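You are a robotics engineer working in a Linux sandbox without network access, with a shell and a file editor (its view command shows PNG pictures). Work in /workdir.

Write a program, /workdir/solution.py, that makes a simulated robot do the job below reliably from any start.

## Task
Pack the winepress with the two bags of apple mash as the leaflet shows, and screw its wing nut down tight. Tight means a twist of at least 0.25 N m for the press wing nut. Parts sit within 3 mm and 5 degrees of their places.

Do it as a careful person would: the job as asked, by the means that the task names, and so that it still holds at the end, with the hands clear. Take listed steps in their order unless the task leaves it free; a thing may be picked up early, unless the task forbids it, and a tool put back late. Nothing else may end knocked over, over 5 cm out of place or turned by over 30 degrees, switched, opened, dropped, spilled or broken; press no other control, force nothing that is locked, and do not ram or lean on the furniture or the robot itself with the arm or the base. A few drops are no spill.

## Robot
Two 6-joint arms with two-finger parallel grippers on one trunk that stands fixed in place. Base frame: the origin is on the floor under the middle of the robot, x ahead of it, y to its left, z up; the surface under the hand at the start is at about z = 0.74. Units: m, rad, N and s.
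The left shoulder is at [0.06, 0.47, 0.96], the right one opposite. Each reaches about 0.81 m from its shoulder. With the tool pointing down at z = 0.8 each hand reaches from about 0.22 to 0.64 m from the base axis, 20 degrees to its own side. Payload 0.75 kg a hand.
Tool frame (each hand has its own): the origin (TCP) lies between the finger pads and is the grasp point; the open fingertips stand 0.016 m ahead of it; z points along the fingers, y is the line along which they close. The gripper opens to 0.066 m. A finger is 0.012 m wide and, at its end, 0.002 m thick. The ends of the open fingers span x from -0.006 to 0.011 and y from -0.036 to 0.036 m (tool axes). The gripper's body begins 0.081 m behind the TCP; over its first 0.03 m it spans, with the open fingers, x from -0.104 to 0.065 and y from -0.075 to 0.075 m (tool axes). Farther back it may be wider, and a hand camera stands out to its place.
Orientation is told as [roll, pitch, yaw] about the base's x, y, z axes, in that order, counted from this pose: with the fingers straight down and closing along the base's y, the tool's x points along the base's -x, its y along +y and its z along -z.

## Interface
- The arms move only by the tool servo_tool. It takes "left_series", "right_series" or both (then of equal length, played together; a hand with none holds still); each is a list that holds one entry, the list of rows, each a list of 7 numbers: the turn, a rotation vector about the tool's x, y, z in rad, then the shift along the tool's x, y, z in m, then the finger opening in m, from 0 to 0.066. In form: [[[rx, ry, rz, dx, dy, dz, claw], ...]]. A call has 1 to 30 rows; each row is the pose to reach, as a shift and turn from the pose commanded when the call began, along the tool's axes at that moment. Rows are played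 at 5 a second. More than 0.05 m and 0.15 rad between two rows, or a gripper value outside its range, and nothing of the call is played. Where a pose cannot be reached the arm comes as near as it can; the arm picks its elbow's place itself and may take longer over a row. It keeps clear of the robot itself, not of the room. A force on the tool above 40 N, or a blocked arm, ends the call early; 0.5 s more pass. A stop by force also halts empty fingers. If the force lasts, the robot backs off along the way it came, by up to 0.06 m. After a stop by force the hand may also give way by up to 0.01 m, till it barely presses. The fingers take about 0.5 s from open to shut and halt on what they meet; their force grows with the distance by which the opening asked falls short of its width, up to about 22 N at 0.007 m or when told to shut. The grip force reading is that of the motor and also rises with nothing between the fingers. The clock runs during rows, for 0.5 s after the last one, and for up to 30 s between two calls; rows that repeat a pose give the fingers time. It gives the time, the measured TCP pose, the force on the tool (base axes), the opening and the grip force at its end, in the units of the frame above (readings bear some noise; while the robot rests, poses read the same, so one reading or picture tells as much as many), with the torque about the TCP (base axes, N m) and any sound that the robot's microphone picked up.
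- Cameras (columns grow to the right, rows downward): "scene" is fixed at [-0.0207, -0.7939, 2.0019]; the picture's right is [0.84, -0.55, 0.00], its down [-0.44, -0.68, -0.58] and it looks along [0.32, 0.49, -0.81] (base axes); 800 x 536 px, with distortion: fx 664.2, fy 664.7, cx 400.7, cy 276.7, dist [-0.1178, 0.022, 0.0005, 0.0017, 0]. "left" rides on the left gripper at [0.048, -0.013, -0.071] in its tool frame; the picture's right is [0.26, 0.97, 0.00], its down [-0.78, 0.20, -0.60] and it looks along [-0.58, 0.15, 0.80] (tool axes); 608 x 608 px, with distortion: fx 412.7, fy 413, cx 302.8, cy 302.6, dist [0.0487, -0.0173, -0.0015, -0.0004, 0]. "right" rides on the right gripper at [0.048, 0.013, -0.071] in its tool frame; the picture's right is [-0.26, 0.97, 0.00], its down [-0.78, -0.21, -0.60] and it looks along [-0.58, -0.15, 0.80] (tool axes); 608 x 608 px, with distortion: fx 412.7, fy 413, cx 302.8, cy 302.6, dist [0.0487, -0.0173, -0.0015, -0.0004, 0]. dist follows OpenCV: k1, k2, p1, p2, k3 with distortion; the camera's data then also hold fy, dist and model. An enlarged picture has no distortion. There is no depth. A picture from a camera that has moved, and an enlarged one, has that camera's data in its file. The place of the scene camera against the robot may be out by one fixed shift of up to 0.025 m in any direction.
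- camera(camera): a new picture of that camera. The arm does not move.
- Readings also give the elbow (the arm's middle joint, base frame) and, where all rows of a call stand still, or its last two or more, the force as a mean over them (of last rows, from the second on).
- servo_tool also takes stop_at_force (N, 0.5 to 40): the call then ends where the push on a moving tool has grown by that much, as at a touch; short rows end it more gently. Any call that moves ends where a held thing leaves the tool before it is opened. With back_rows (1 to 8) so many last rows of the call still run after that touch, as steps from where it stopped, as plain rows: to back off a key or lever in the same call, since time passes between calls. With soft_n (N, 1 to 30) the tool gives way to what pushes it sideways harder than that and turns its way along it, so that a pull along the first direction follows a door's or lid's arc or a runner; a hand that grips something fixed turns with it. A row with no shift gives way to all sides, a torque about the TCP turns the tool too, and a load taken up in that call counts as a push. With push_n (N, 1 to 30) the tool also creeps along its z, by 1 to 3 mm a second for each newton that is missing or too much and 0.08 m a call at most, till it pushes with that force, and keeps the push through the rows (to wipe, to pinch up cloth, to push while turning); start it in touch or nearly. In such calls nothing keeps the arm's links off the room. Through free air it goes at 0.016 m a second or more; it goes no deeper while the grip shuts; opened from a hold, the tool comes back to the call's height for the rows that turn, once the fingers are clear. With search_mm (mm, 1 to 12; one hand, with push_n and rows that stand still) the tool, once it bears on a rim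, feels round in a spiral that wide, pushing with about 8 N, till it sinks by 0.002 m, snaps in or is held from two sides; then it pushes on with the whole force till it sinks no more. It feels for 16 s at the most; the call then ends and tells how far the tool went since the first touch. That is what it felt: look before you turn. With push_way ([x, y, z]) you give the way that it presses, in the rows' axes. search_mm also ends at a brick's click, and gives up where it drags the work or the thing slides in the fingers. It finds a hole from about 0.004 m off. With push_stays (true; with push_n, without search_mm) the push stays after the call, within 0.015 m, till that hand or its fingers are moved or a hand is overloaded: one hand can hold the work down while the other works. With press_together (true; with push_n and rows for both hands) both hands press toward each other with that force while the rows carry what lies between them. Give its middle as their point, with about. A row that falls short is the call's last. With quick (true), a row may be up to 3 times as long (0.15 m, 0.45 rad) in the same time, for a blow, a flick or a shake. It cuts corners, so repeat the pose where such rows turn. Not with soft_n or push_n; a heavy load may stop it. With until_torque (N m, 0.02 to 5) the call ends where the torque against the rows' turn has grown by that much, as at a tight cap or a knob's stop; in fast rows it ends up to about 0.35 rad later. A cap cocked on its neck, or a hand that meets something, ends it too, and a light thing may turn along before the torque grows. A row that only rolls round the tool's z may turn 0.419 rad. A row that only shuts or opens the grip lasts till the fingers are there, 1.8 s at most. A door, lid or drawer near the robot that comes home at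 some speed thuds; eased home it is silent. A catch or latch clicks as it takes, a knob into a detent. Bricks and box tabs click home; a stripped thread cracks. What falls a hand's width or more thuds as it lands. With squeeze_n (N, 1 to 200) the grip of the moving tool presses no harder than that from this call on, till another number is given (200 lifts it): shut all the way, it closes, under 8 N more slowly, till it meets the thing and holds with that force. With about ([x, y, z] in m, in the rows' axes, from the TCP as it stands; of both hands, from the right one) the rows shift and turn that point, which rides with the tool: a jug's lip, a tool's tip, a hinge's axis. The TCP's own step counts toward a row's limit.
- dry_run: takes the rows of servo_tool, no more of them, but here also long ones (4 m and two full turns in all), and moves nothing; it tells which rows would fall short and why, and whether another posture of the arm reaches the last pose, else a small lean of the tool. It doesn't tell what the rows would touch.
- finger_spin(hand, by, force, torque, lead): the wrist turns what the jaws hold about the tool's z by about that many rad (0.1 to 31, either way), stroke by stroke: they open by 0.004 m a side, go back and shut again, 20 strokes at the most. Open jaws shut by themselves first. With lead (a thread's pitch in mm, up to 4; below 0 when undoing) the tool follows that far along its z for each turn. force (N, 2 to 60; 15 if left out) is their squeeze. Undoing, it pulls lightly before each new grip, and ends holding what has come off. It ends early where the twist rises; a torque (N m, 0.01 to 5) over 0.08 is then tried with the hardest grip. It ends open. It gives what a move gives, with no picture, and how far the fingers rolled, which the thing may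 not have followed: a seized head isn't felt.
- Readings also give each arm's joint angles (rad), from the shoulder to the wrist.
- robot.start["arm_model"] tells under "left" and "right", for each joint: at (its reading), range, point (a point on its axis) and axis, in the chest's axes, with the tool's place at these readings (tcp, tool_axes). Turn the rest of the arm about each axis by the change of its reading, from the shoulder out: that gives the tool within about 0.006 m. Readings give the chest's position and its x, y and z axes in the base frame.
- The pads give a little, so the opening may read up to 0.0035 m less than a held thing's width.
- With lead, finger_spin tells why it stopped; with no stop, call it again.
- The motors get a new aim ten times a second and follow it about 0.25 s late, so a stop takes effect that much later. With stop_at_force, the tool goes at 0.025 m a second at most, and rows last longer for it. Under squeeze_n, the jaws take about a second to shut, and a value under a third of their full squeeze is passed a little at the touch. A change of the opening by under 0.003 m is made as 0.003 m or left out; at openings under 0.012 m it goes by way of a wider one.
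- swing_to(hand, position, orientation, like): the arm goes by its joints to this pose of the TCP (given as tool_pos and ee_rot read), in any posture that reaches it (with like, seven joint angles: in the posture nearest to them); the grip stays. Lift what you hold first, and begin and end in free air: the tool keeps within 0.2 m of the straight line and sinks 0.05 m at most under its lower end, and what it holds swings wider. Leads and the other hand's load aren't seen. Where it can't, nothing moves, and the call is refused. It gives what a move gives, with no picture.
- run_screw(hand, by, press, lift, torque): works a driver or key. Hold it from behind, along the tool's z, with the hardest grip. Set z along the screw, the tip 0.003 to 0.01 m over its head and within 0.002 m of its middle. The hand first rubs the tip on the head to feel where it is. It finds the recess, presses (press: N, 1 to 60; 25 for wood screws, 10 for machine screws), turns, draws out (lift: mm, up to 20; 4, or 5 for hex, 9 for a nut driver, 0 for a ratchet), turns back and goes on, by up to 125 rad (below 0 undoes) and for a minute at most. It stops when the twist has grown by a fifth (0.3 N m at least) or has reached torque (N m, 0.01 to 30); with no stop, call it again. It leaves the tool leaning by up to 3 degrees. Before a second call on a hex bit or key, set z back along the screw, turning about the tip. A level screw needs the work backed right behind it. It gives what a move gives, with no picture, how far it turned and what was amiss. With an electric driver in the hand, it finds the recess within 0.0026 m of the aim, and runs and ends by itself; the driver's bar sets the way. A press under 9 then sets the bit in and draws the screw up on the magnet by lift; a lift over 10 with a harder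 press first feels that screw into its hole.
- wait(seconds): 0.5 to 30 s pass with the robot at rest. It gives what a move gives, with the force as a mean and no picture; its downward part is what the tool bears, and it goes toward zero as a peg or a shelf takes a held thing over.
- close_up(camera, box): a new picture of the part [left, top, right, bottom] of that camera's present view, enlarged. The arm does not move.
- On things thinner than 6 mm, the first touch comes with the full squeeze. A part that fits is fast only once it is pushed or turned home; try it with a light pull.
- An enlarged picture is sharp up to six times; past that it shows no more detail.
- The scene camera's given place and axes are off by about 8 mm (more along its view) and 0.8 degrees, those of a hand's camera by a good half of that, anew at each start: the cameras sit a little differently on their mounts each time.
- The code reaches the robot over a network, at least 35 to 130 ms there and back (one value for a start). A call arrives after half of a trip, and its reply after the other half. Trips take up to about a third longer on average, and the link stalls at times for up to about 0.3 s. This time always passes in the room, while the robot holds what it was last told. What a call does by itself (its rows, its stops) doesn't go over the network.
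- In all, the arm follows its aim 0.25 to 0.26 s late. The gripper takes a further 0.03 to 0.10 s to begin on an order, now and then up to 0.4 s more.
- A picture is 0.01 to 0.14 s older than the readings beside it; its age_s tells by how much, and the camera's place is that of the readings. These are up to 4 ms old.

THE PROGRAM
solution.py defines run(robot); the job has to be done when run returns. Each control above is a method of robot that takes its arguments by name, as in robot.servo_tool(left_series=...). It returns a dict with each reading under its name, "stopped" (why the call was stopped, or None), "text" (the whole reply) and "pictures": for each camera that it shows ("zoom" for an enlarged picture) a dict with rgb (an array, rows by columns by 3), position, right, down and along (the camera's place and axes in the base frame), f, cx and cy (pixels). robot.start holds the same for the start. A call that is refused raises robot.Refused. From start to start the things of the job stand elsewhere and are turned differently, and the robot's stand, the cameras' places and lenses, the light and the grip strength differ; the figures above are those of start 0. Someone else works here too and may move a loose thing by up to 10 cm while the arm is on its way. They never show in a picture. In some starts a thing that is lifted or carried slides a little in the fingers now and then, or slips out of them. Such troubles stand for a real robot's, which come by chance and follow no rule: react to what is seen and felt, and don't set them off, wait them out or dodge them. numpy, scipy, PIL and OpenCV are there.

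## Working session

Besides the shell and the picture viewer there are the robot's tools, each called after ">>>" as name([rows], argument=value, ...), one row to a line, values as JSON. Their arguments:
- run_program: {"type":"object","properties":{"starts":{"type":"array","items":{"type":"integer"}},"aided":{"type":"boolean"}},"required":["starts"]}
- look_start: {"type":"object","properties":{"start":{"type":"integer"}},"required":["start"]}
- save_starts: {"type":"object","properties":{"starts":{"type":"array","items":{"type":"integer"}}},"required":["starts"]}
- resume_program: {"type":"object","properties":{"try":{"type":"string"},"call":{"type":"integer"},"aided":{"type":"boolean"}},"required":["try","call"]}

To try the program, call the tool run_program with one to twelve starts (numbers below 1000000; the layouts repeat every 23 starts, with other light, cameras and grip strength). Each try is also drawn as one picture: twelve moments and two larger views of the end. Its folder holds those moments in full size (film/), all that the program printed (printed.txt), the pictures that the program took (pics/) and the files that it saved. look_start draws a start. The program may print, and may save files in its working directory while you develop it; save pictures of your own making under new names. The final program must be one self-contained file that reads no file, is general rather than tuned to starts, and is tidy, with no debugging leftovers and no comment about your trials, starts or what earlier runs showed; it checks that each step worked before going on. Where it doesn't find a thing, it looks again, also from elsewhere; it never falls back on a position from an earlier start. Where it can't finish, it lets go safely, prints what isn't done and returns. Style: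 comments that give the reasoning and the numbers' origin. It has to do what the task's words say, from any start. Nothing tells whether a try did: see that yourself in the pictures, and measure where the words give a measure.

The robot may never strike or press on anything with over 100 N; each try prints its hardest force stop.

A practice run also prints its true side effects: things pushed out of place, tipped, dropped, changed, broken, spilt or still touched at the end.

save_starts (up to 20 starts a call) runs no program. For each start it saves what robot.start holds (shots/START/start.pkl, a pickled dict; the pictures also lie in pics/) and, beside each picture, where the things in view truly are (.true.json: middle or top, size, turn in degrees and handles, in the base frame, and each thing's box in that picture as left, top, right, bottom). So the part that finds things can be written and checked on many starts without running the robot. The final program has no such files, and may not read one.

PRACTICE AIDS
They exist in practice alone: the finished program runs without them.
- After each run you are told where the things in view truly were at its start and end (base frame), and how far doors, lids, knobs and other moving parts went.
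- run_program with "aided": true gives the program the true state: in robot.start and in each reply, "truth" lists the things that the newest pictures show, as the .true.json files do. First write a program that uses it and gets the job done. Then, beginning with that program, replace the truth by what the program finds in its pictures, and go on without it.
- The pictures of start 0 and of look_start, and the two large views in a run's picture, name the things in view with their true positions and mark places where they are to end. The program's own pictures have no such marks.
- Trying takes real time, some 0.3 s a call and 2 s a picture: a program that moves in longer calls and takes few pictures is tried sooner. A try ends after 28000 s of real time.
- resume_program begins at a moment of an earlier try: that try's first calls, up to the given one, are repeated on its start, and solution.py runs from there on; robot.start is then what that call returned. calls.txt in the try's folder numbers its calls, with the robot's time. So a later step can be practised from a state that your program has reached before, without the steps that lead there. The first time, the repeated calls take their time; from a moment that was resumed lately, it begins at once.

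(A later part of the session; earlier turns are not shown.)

```bash
cd /workdir && grep -B14 -A12 "arm was blocked; the" runs/040_start235/log.txt | cut -c1-200 | head -40; grep -B12 -A6 "does not lie" runs/040_start231/log.txt | cut -c1-170
```

```text
[1067 1540] PUT f496 block True 277 0.88 <0.5 -0.4 0.0 | 0.0 0.0 -0.1> TRUE ? real 1172
[1067 1540] PUT f498 block True 148 0.97 <-0.4 0.8 0.0 | 0.0 -0.0 2.0> TRUE ? real 1173
[1067 1540] PUT f500 block True 257 0.95 <0.2 0.2 -0.0 | -0.0 -0.0 0.2> TRUE ? real 1175
[1067 1540] PUT f502 basket half True 485 0.82 <-0.6 0.0 -0.0 | 0.0 0.0 -0.1> TRUE ? real 1178
[1067 1540] PUT f504 pin True 56 0.71 <1.1 0.3 -0.0 | -0.0 0.0 -0.2> TRUE ? real 1181
[1067 1540] PUT f506 pin True 115 0.91 <-0.9 0.0 -0.0 | 0.0 -0.0 -0.9> TRUE ? real 1183
[1067 1540] PUT f508 basket half True 906 0.87 <0.8 0.5 -0.0 | -0.0 0.0 0.1> TRUE ? real 1185
[1067 1540] CHECKED
[1067 1540] checkpoint 1067
[1068 1540] PICK wing nut right [ 0.74 -0.32  0.76] site [ 0.  0. 22.] lean 44 
[1071 1555]   locate f509 wing nut 191 0.95 err ?
[1073 1557]   locate f510 wing nut 484 0.93 err ?
[1079 1563]   locate f511 wing nut 784 0.93 err ?
[1091 1576]   load f512 True 0.93 slid <0.1 -0.0 -1.3 | -0.1 -0.1 -1.1> err ? f486 720 0.82 fix [ 0.  -0.1 -0.2] 0.20 w 31.2 F [11.8  0.6 -9.6]
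[1093 1581] STOPPED servo_tool stopped in row 6 (right hand): the arm was blocked; the commanded pose is now the measured one
[1093 1581] TROUBLE f512 the right arm was stopped: stopped in row 6 (right hand): the arm was blocked; the commanded pose is now the measured one
[1097 1585]   load f513 True 0.92 slid <0.4 -0.2 -0.8 | -3.4 -4.4 0.7> err ?  w 30.8 F [ 4.3  1.6 -6.7]
[1099 1589]   load f514 True 0.91 slid <0.5 -0.2 -0.8 | -3.6 -4.5 0.9> err ?  w 30.8 F [ 3.2  1.5 -6.3]
[1105 1597]   locate f515 wing nut 214 0.96 err ?
[1105 1597] SET DOWN True
[1113 1605] survey done; missing [] cpu 172
[1113 1605] checkpoint 1113
[1114 1605] PICK wing nut right [ 0.53 -0.13  0.76] site [ 0.  0. 22.] lean 36 
[1116 1611]   locate f518 wing nut 207 0.93 err ?
[1122 1618]   locate f519 wing nut 483 0.92 err ?
[1126 1622]   locate f520 wing nut 796 0.92 err ?
[1130 1627]   load f521 True 0.96 slid <-0.2 0.1 0.3 | -0.2 -0.2 -0.0> err ?  w 30.2 F [ 0.9  0.7 -5.1]
[1137 1652]   watch True [ 42. 125. 131.]
[550 750] PUT f236 bag True 134 0.97 <-0.8 -1.9 0.0 | -0.0 -0.0 -0.3> TRUE ? real 584
[550 750] PUT f238 bag True 131 0.90 <-0.7 1.0 -0.0 | 0.0 0.0 0.0> TRUE ? real 585
[550 750] PUT f240 basket half True 857 0.84 <-1.1 -0.5 -0.0 | -0.0 0.0 0.2> TRUE ? real 586
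[550 750] CHECKED
[550 750] checkpoint 550
[551 750] PICK pin right [ 0.3  -0.14  0.77] site [ 0.  0. 13.] lean 0 
[554 763]   locate f241 pin 48 0.71 err ?
[556 765]   locate f242 pin 109 0.77 err ?
[559 768]   locate f243 pin 224 0.67 err ?
[562 772]   load f249 False 0.85 slid <0.0 0.0 0.0 | 0.0 0.0 0.0> err ? f228 303 0.90 fix [ 0.2 -0.1  0.2] 0.10 w 6.6 F [-0.1 -0.1 -1.7]
[564 774]   load f255 False 0.85 slid <0.0 0.0 0.0 | 0.0 0.0 0.0> err ?  w 6.6 F [ 1.  -0.5 -2.5]
[566 775]   load f261 False 0.85 slid <0.0 0.0 0.0 | 0.0 0.0 0.0> err ?  w 6.6 F [-0.4 -0.9 -3. ]
[567 777] TROUBLE f261 the pin does not lie in the hand as it should
[570 780]   load f267 False 0.85 slid <0.0 0.0 0.0 | 0.0 0.0 0.0> err ?  w 6.6 F [ 0.1  0.  -1.7]
[572 790]   load f273 False 0.85 slid <0.0 0.0 0.0 | 0.0 0.0 0.0> err ?  w 6.6 F [-0.8 -3.   0.4]
[576 797] LOSE pin [ 0.25 -0.08  0.74]
[576 797] SET DOWN True
[592 829] EXAMINE [ 0.25 -0.08  0.74] 3
[592 829] MADE OUT f308 pin [ 0.25 -0.09  0.74] up [0.01 0.99 0.12] err ?
[592 829] survey done; missing [] cpu 100
[592 829] checkpoint 592
[593 829] PICK pin right [ 0.32 -0.19  0.77] site [ 0.  0. 13.] lean 10 
[595 840]   locate f309 pin 53 0.85 err ?
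[601 846]   locate f310 pin 129 0.82 err ?
[607 852]   locate f311 pin 242 0.74 err ?
[610 856]   load f317 False 0.85 slid <0.0 -0.0 0.0 | 0.0 0.0 0.0> err ?  w 6.6 F [-0.7 -0.2 -1.8]
[612 858]   load f323 False 0.85 slid <0.0 -0.0 0.0 | 0.0 0.0 0.0> err ?  w 6.6 F [-0.4 -0.3 -2.1]
[614 860]   load f329 False 0.85 slid <0.0 -0.0 0.0 | 0.0 0.0 0.0> err ?  w 6.6 F [-0.1  0.3 -3.1]
[615 862] TROUBLE f329 the pin does not lie in the hand as it should
[618 865]   load f335 False 0.85 slid <0.0 -0.0 0.0 | 0.0 0.0 0.0> err ?  w 6.6 F [-0.1  1.1 -1.8]
[620 874]   load f341 False 0.85 slid <0.0 -0.0 0.0 | 0.0 0.0 0.0> err ?  w 6.6 F [0.6 0.5 1.3]
[625 882] LOSE pin [ 0.34 -0.26  0.74]
[625 882] SET DOWN True
[640 909] EXAMINE [ 0.34 -0.26  0.74] 3
[640 909] MADE OUT f377 pin [ 0.35 -0.27  0.74] up [-0.  1.  0.] err ?
```

```bash
cd /workdir && wc -l src/* && df -h . | tail -1 && cat tools/build.py && cat dev/hook.py
```

```text
    86 src/10_math.py
   103 src/20_solid.py
    86 src/25_parts.py
    96 src/35_view.py
   212 src/40_fit.py
   178 src/45_search.py
   239 src/50_arm.py
   145 src/55_kinds.py
   167 src/60_room.py
   217 src/65_plan.py
   452 src/70_bench.py
   137 src/75_crank.py
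    82 src/77_shove.py
   432 src/80_job.py
  2632 total
/dev/vda        252G   42G   40G  52% /
"""build.py [dev file ...]: concatenates src/*.py (and development hooks) into solution.py"""
import glob,sys
open('/workdir/solution.py','w').write(''.join(open(f).read() for f in sorted(glob.glob('/workdir/src/*.py'))+sys.argv[1:]))


# ==== development hooks ====
import pickle, time, json, os, traceback
np.set_printoptions(precision=2, suppress=True, linewidth=200)
exec(open('/workdir/dev/util.py').read())
_PP = pickle.load(open('/workdir/dev/presses.pkl', 'rb'))
_START = int(os.getcwd().split('start')[-1].split('_')[0]) if 'start' in os.getcwd() else -1
if os.path.exists('/workdir/dev/normal.txt'): _START %= 2300
import re
class _D: texts = {}; n = 0; truth = []; bench = None; t = 0; calls = 0; t0 = time.time()
_log = open('log.txt', 'w')
def note(*a): print('[%d %.0f]' % (_D.calls, _D.t), *a, file=_log, flush=True)
class _Robot:
    def __init__(s, r): s.r = r; s.start = r.start; s.Refused = r.Refused
    def __getattr__(s, name):
        def call(**k):
            _D.calls += 1
            if time.time() - _D.t0 > 3000 and not getattr(_D, 'cut', 0): _D.cut = 1; raise RuntimeError('dev time limit')
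            try: rep = getattr(s.r, name)(**k)
            except s.Refused as e: note('REFUSED', name, str(e)[:300]); raise
            if 'truth' in rep and name in ('camera', 'close_up'): _D.truth = rep['truth']
            _D.t = rep.get('t', _D.t); _D.last = rep
            for line in rep.get('text', '').split('\n'):
                if any(w in line.lower() for w in ('sound', 'heard', 'thud', 'crack', 'click')): note('SOUND', line[:200])
            for key in rep:
                if 'reach' in key: note('SHORT', key, rep[key], [a.q for a in _D.bench.arms if a.name in key])
            if rep.get('stopped'): note('STOPPED', name, rep['stopped'])
            return rep
        return call
def _to_world():
    p = _D.bench.press.pose
    return p @ inv(flat(*(_PP[_START % 23] if _START % 23 in _PP else np.round(p[:2, 3] / .05) * .05), TABLE))
def _err(thing, at=None):
    at = thing.pose if at is None else at
    c = [_to_world() @ true_pose(t)[1] for t in _D.truth if t['name'] in KIND and KIND[t['name']] is thing.shape]
    if not c: return '?'
    T = min(c, key=lambda T: norm(apply(T, thing.shape.middle) - apply(at, thing.shape.middle)))
    d = (apply(at, thing.shape.middle) - apply(T, thing.shape.middle)) @ T[:3, :3] / MM
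    return '(%.1f %.1f %.1f | %.1f t%.1f)' % (*d, wrap(yaw_of(inv(T) @ at), thing.kind.period) / DEG, np.arccos(min(at[2, 2], 1)) / DEG)
_fit = fit
def fit(views, bodies, reaches=(12, 5)):
    every = _fit(views, bodies, reaches); _D.n += 1
    cv2.imwrite('f%04d.jpg' % _D.n, draw(every[-1]) if len(every) != 2 else tile([draw(l) for l in every], 2), [cv2.IMWRITE_JPEG_QUALITY, 85]); _D.every = every
    return every
def after(cls, name):
    def deco(f):
        orig = getattr(cls, name)
        def wrapped(*a, **k):
            r = orig(*a, **k); f(r, *a, **k); return r
        setattr(cls, name, wrapped)
    return deco
Bench.other = lambda b, arm: b.arms[arm is b.arms[0]]
_binit = Bench.__init__
def _init(s, robot): _D.bench = s; _binit(s, robot if isinstance(robot, _Robot) else _Robot(robot))
Bench.__init__ = _init
@after(Bench, 'find_parts')
def _(r, b, *a, **k):
    note('survey f%d press' % _D.n, b.press.pose[:2, 3], '%.1f' % (yaw_of(b.press.pose) / DEG), 'area', b.area, 'cpu %.0f' % time.process_time(), 'missing', [k.name for k in KINDS if b.missing(k)])
    for t in b.things: note('   ', t.kind.name, t.middle, _err(t))
@after(Bench, 'set_up')
def _(r, b):
    b.overview(); note('set up; errors', ' '.join(t.kind.name[:3] + _err(t) for t in b.things), 'area', b.area, 'cpu %.0f' % time.process_time())
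@after(Packer, 'press_home')
def _(r, p, arm, target): note(' pressed', _dev(arm.load.pose, target, arm.load.shape), 'true', _true_dev(arm.load, target))
@after(Packer, 'centre')
def _(r, p, arm, target): note(' centred', _dev(arm.load.pose, target, arm.load.shape), 'true', _true_dev(arm.load, target))
@after(Packer, 'set_straight')
def _(r, p, *a): note('SET STRAIGHT')
@after(Packer, 'take_off')
def _(r, p, t): note('TOOK OFF', t.kind.name)
@after(Bench, 'watch')
def _(r, b, arm, targets):
    o = b.other(arm); d = (o.tool() @ o.mount)[:3, 3] - apply(targets[-1], arm.load.shape.middle); note('  watch', o.watching, (d / MM).round())
@after(Bench, 'check_press')
def _(r, b): note('CHECKED')
@after(Bench, 'survey')
def _(r, b): note('survey done; missing', [k.name for k in KINDS if b.missing(k)], 'cpu %.0f' % time.process_time())
@after(Bench, 'lose')
def _(r, b, t): note('LOSE', t.kind.name, t.middle)
def _tru(kind, m):
    c = [t for t in _D.truth if KIND.get(t['name']) is kind.shape]
    if not c: return '?'
    t = min(c, key=lambda t: norm(apply(_to_world(), t['centre']) - m)); return '%s tilt %s' % (((m - apply(_to_world(), t['centre'])) / MM).round(), t.get('tilt'))
@after(Bench, 'look_round')
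def _(views, b, spot, *a):
    note('EXAMINE', spot, len(views)); _D.n += 1
    if views: cv2.imwrite('e%04d.jpg' % _D.n, tile([v.rgb[..., ::-1].clip(0, 255).astype(np.uint8) for v in views], 3)); _dump('exam_%d.pkl' % _D.calls, (b, views, spot, _D.truth))
@after(Bench, 'make_out')
def _(t, b, kind, views, spot):
    note('MADE OUT f%d' % _D.n, kind.name, t and '%s up %s err %s' % (t.middle, t.pose[2, :3], _tru(kind, t.middle)))
@after(Packer, 'set_down')
def _(r, p, arm, *a): note('SET DOWN', r)
@after(Packer, 'hand_over')
def _(r, p, arm, *a): note('HANDED OVER')
@after(Arm, 'calibrate')
def _(r, a):
    m = np.concatenate([l.match for l in _D.every])
    note('calib f%d' % _D.n, a.name, '%d %.2f' % (len(m), (m > .5).mean()), 'res', r.round(1), 'j', (a.errors[:6] / DEG).round(1), 'b', (a.errors[6:9] / MM).round(0), (a.errors[9:12] / DEG).round(1), 'm', (a.errors[12:15] / MM).round(1), (a.errors[15:] / DEG).round(1))
_tinit = Trouble.__init__
def _t(s, *a): note('TROUBLE f%d' % _D.n, *a); _tinit(s, *a)
Trouble.__init__ = _t
def _sup(*b): return '%d %.2f' % support(_D.every, *b)
def _dev(at, target, shape):
    d = inv(target) @ at
    return '<%.1f %.1f %.1f | %.1f %.1f %.1f>' % (*((apply(d, shape.middle) - shape.middle) / MM), *(turn_of(d[:3, :3]) / DEG))
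def _true_dev(thing, target):
    c = [_to_world() @ true_pose(t)[1] for t in _D.truth if t['name'] in KIND and KIND[t['name']] is thing.shape]
    if not c: return '?'
    T = min(c, key=lambda T: norm(apply(T, thing.shape.middle) - apply(target, thing.shape.middle)))
    if thing.kind.period < 4 and abs(wrap(yaw_of(inv(target) @ T))) > 1.6: T = T @ flat(yaw=np.pi)
    tt = min([t for t in _D.truth if t['name'] in KIND and KIND[t['name']] is thing.shape], key=lambda t: norm(apply(_to_world(), t['centre']) - apply(T, thing.shape.middle)))
    return _dev(T, target, thing.shape).replace('| 0.0 0.0', '|').replace('| -0.0 0.0', '|').replace('| 0.0 -0.0', '|').replace('| -0.0 -0.0', '|') + ('tilt%s' % tt['tilt'] if tt.get('tilt') else '')
_locate = Bench.locate
def _l(b, thing, views, *a):
    try: _locate(b, thing, views, *a)
    finally: note('  locate f%d' % _D.n, thing.kind.name, _sup(thing), 'err', _err(thing))
Bench.locate = _l
@after(Bench, 'views_of_press')
def _(r, b, arm, *a):
    m = _D.every[0].match; t = arm.tool()[:3, 3]
    _D.fixnote = 'f%d %d %.2f fix %s %.2f' % (_D.n, len(m), (m > .5).mean() if len(m) else 0, ((t - apply(inv(arm.fix), t)) / MM).round(1), norm(turn_of(arm.fix[:3, :3])) / DEG)
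@after(Bench, 'see_load')
def _(r, b, arm, views):
    note('  load f%d' % _D.n, '%s %.2f' % (r, arm.grip_seen), 'slid', _dev(arm.grip, _D.lay, arm.load.shape), 'err', _err(arm.load), getattr(_D, 'fixnote', ''), 'w %.1f' % (arm.width / MM), 'F', arm.force); _D.fixnote = ''
_squared = squared_up
def squared_up(*a): _D.lay = _squared(*a); return _D.lay
@after(Packer, 'guide')
def _(r, p, arm, target, *a): note(' guided' if r else ' CAUGHT', _dev(arm.load.pose, target, arm.load.shape), 'true', _true_dev(arm.load, target))
_inspect = Bench.inspect
def _i(b, t, views):
    try: return _inspect(b, t, views)
    finally:
        T = t.place.target(t.place.nearest_turn(t.pose))
        note('PUT f%d' % _D.n, t.kind.name, t.resting, _sup(t), _dev(t.pose, T, t.shape), 'TRUE', _true_dev(t, T), 'real %.0f' % (time.time() - _D.t0))
Bench.inspect = _i
def _nut(): return [(t['foot_top_z'][0], t['yaw'], t.get('tilt')) for t in _D.truth if 'nut' in t['name']]
@after(Crank, 'see_nut')
def _(r, c, *a): note('NUT f%d' % _D.n, c.arm.name, 'lean %.0f' % (np.arccos(-c.rot[2, 2]) / DEG), _sup(c.nut), 'z %.1f yaw %.0f' % ((c.height - TABLE) / MM, yaw_of(c.nut.pose) / DEG), _nut())
@after(Crank, 'push')
def _(r, c, by, force=0, **k): note('  crank %.0f F %.1f: angle %.0f went %.1f twist %.2f' % (by / DEG, force, c.angle / DEG, r[0] / DEG, r[1]), c.arm.force)
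@after(Bench, 'undisturbed')
def _(r, b):
    if not r: note('TROUBLE disturbed')
@after(Planner, 'pick')
def _(r, p, *a, **k):
    if r is None: return
    g = p.kind.grasps[r[1]]
    note('PICK', p.kind.name, r[0].name, r[2].middle, 'site', (apply(g, PAD) / MM).round(), 'lean %.0f' % (np.arccos(-(r[2].pose @ g)[2, 2]) / DEG), '' if p.kind.true[r[1]] else 'ROLL')

_D.moves = []
_follow = Arm.follow
def _f(a, path, pace=0.8, free=True, **k):
    q0 = a.q.copy(); _follow(a, path, pace, free, **k)
    _D.moves.append((a.name, q0, a.goal.copy(), inverse(inv(a.shoulder) @ a.sent), a.q.copy(), a.way.copy(), a.load and a.load.kind.name, free, a.force.copy(), _D.calls))
Arm.follow = _f
# ---- practice drops: the fingers are opened on the way
_INJECT = float(open('/workdir/dev/inject.txt').read()) * (2300 <= _START < 4600); _luck = np.random.default_rng(_START + 1000); _dropped = set()
_travel = Bench.travel
def _drop(b, arm, goal):
    arm.fix = np.eye(4); path = between([arm.goal, *b.room(arm, alone=False).route(goal)], 0.02); path = path[1:int(len(path) * _luck.uniform(.15, .85)) + 4]
    if len(path) > 6: arm.follow(path[:-5], .35)
    t = arm.tool(arm.goal); low = apply(t @ arm.grip, arm.load.shape.corners)[:, 2].min() - TABLE
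    for _ in range(5 if _luck.random() < .6 else 0):
        line = arm.line(pose(t[:3, 3], turn(_luck.normal(0, .2, 3)) @ t[:3, :3]))
        if line is not None and b.room(arm).clearance(line, arm.width, arm.grip, arm.load.shape).min() > .008: arm.follow(line[1:], .5); break
    note('INJECT', arm.load.kind.name, arm.tool()[:3, 3], 'above table %.0f' % (low / MM))
    arm.opening = min(arm.width + .004 + .008 * _luck.random(), WIDE_OPEN); arm.follow(path[-5:] - path[-6:][0] + arm.goal, .35)
    arm.anchored = False; raise Trouble('practice drop')
def _tr(b, arm, goal, *a):
    key = sum(t.place is not None for t in b.things)
    if arm.load and getattr(_D, 'drop_now', False): _D.drop_now = False; _drop(b, arm, goal)
    if arm.load and key not in _dropped:
        _dropped.add(key)
        if _luck.random() < _INJECT: _drop(b, arm, goal)
    _travel(b, arm, goal, *a)
Bench.travel = _tr
def drop_all(robot):
    b = Bench(robot); b.set_up(); P = Packer(b)
    for places in [b.steps[k] for k in (6, 4, 2, 3, 0, 1)]:
        for thing in [t for t in b.things if t.kind is places[0].kind][:2]:
            try:
                if thing not in b.things: continue
                P.planner = Planner(b, [thing], places); offer = P.planner.pick(12)
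                if offer is None: continue
                P.take(*offer); _D.drop_now = True; P.deliver(offer[0])
            except Trouble:
                _D.drop_now = False
                for _ in range(2):
                    try: P.recover(); break
                    except Trouble: pass
    checkpoint(P)
def lay_out(robot):
    b = Bench(robot); b.set_up(); P = _D.packer = Packer(b)
    for k, tilts in ((0, (-35, 40)), (1, (35, 35))):
        places = b.steps[k]
        for thing, tilt in zip([t for t in b.things if t.kind is places[0].kind], tilts):
            if (_START // 2300) % 2 != (k + 1) % 2: continue
            try:
                P.planner = Planner(b, [thing], places); offer = P.planner.pick(0); P.take(*offer); P.planner.endings = []
                att = about(1, tilt * DEG); fall = pose(thing.shape.middle + (np.sign(tilt) * .04, 0, -.02), about(1, np.sign(tilt) * np.pi / 2 - tilt * DEG)) @ pose(-thing.shape.middle)
                if k == 0 and _START < 8000:
                    def stop(arm, attitude, fall, pl=P.planner):
                        poses, down = pl.free_spots(arm, attitude, fall); keep = thing.pose
                        try:
                            for n in np.argsort(down)[::11][:150]:
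                                if reach_gap(b.room(arm), pl.kind, poses[n], inv(arm.grip), arm.width + ROOMY) < 3 * MM: continue
                                thing.pose = poses[n] @ fall; thing.pose[2, 3] += TABLE - apply(thing.pose, BAG.corners)[:, 2].min()
                                if gaps_to(apply(thing.pose, BAG.cloud(9 * MM))[None].astype(np.float32), b.bodies([thing]), .04)[0] < .03: continue
                                load, arm.load = arm.load, None; o = Shove(b, thing).offer; arm.load = load
                                if o and len(o[1]) > 4: return poses[n]
                        finally: thing.pose = keep
                    P.planner.stopover = stop
                P.set_down(offer[0], [(att, fall)]); b.survey()
            except Trouble: P.recover()
    checkpoint(P); finish_exp(P)
def tip_sweep(robot):
    global EDGE, PRESSURE, FORK, TOPPLE, FLICK
    b = Bench(robot); b.set_up(); P = _D.packer = Packer(b); rng = np.random.default_rng(_START); places = b.steps[0]; n = 0
    bags = lambda: [t for t in b.things if t.kind is BAGS]
    for _ in range(60):
        if n >= 10: break
        try:
            if b.missing(BAGS): b.survey()
            EDGE, PRESSURE, FORK, drop, quick = rng.choice((9, 14, 19)) * MM, rng.choice((10, 16)), 20 * MM, rng.choice((8, 17)), 1
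            TOPPLE = np.array([(0, 8), (0, 0), (45, -drop), (85, -20)]) * MM
            lying = [t for t in bags() if not t.upright]
            if not lying:
                thing = min(bags(), key=lambda t: norm(t.middle[:2] - (0.4, 0.3 * np.sign(t.middle[1]))))
                P.planner = Planner(b, [thing], places); offer = P.planner.pick(0); P.take(*offer); P.planner.endings = []; tilt = -35
                att = about(1, tilt * DEG); fall = pose(thing.shape.middle + (np.sign(tilt) * .04, 0, -.02), about(1, np.sign(tilt) * np.pi / 2 - tilt * DEG)) @ pose(-thing.shape.middle)
                def stop(arm, attitude, fall, pl=P.planner):
                    poses, down = pl.free_spots(arm, attitude, fall); keep = thing.pose
                    try:
                        for k in np.argsort(down + 2 * rng.random(len(down)))[::3][:300]:
                            if reach_gap(b.room(arm), pl.kind, poses[k], inv(arm.grip), arm.width + ROOMY) < 3 * MM: continue
                            thing.pose = poses[k] @ fall; thing.pose[2, 3] += TABLE - apply(thing.pose, BAG.corners)[:, 2].min()
                            if gaps_to(apply(thing.pose, BAG.cloud(9 * MM))[None].astype(np.float32), b.bodies([thing]), .04)[0] < .03: continue
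                            load, arm.load = arm.load, None; o = Shove(b, thing).offer; arm.load = load
                            if o and len(o[1]) > 4: return poses[k]
                    finally: thing.pose = keep
                P.planner.stopover = stop; P.set_down(offer[0], [(att, fall)]); continue
            t = lying[0]; s = Shove(b, t)
            if not s.offer: break
            arm, tools, travel = s.offer; up, at = t.pose[2, 0], t.middle; end = np.sign(t.pose[:3, 2] @ travel); _D.strokes = []
            s.carry_out(); b.survey()
            if len(tools) > 4:
                new = min(bags(), key=lambda u: norm(u.middle - at)); n += 1; z = tools[1][:3, 2]; f = unit(travel); rad = unit((at - arm.base[:3, 3]) * (1, 1, 0))
                note('TRIAL up %.0f end %.0f edge %.0f F %d fork %.0f drop %d quick %d radial %.1f lean %.0f side %.0f Fz %.0f moved %.0f %.0f -> %s' % (up, end, EDGE / MM, PRESSURE, FORK / MM, drop, quick, f @ rad, np.arcsin(z @ f) / DEG, np.arcsin(z @ np.cross(UP, f)) / DEG, _D.strokes[0], (new.middle - at) @ f / MM, (new.middle - at) @ np.cross(UP, f) / MM, 'STANDS' if new.upright else 'lies %.0f' % new.pose[2, 0]))
        except Trouble:
            try: P.recover()
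            except Trouble: pass
def finish_exp(P):
    k = 1 - (_START // 2300) % 2; P.bench.steps = P.bench.steps[k:k + 1]; P.twist = 1; _D.moves_left = 9 if k else 4
    try: P.pack()
    except Trouble as e: print('Stopping', e)
_next = Packer.next_move
def _nm(p):
    _D.moves_left = getattr(_D, 'moves_left', 999) - 1
    return _D.moves_left >= 0 and _next(p)
Packer.next_move = _nm
@after(Shove, '__init__')
def _(r, s, b, t): note('SHOVE', t.kind.name, t.middle, s.offer and (s.offer[0].name, 'travel', s.offer[2], 'z', s.offer[1][1][:3, 2], 'n', len(s.offer[1])))
_carry = Shove.carry_out
def _co(s):
    arm = s.offer[0]; fo = Arm.follow
    def stepwise(a, path, pace=0.8, free=True, **k):
        if free: return fo(a, path, pace, free, **k)
        fo(a, path, pace, free, **k); _D.strokes = getattr(_D, 'strokes', []) + [a.force[2]]
    Arm.follow = stepwise
    try: _carry(s)
    finally: Arm.follow = fo; note('SHOVED', arm.force)
Shove.carry_out = _co
# ---- checkpoints
import io
def _globals():
    g = {}
    for k, v in list(globals().items()):
        if isinstance(v, (Shape, Kind)): g[k] = v
        if isinstance(v, type) and k[0] != '_': g[k] = v
    return g
def checkpoint(obj): _dump('state_%d.pkl' % _D.calls, obj); note('checkpoint', _D.calls)
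def _dump(path, obj):
    names = {id(v): k for k, v in _globals().items()}
    class P(pickle.Pickler):
        def persistent_id(s, o): return 'robot' if isinstance(o, _Robot) else 'Planner' if isinstance(o, Planner) else names.get(id(o))
    with open(path, 'wb') as f: P(f).dump(obj)
def restore(path, robot):
    r = _Robot(robot); g = _globals()
    class U(pickle.Unpickler):
        def persistent_load(s, k): return r if k == 'robot' else g[k]
    _D.calls = int(path.split('_')[-1][:-4])
    o = U(open(path, 'rb')).load(); _D.bench = o[0] if isinstance(o, tuple) else getattr(o, 'bench', o)
    for a in _D.bench.arms: a.__dict__.setdefault('watching', False); a.__dict__.setdefault('retreat', [a.parked]); a.twin = _D.bench.other(a)
    _D.bench.__dict__.setdefault('lost', [])
    if isinstance(o, Packer): o.__dict__.setdefault('failures', 0)
    for t in _D.bench.things: t.__dict__.setdefault('inspected', t.pose); t.__dict__.setdefault('fumbles', 0)
    for p in sum(getattr(_D.bench, 'steps', []), []): p.lead = p.lead if np.ndim(p.lead) else np.array([0, 1.5 * MM, 1.5 * DEG]) * (p.lead > 0)
    return o
_D.views = []
@after(Bench, 'look')
def _(view, b, arm, spot):
    _D.views.append(dict(call=_D.calls, arm=arm.name, q=arm.q.copy(), tool=inv(arm.fix) @ arm.tool(), mount=arm.mount, width=arm.width, view=view.camera, load=arm.load and arm.load.kind.name, grip=arm.grip, truth=_D.truth, other=b.other(arm).q.copy(),
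                         press=b.press.pose, things=[(t.kind.name, t.pose, bool(t.place), t is arm.load) for t in b.things]))
def dump_views():
    pickle.dump(_D.moves, open('moves.pkl', 'wb'))
    for v in _D.views: v['view'] = getattr(v['view'], 'pose', v['view'])
    pickle.dump((_D.views, [(a.errors, a.given_mount, a.sightings) for a in _D.bench.arms]), open('views.pkl', 'wb'))
@after(Packer, 'next_move')
def _(r, p, *a): checkpoint(p)
@after(Packer, 'recover')
def _(r, p, *a): checkpoint(p)
@after(Packer, '__init__')
def _(r, p, *a): _D.packer = p; checkpoint(p)
_run = run
def run(robot):
    try:
        if robot.start.get('t', 0) > 1:
            P = _D.packer = restore(open('/workdir/dev/resume.txt').read().strip(), robot)
            try: finish_exp(P) if _START >= 6900 else P.pack()
            except Trouble as e: print('Stopping', e)
            P.stand_back(); P.report()
        elif _START >= 11500: tip_sweep(robot)
        elif _START >= 6900: lay_out(robot)
        elif _START >= 4600: drop_all(robot)
        else: _run(robot)
        b = _D.bench; b.overview(); seen = list(_D.truth)
        for v in reversed(_D.views):
            seen += [t for t in v['truth'] if not any(t['name'] == u['name'] and norm(np.subtract(t['centre'], u['centre'])) < .012 for u in seen)]
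        _D.truth = seen
        if seen: note('FINAL', ' '.join(t.kind.name[:3] + _true_dev(t, t.place.target(t.place.nearest_turn(t.pose))).replace('.0', '') for t in b.things if t.place))
    except Exception: note(traceback.format_exc())
    dump_views(); note('done real %.0f cpu %.0f' % (time.time() - _D.t0, time.process_time()))
```

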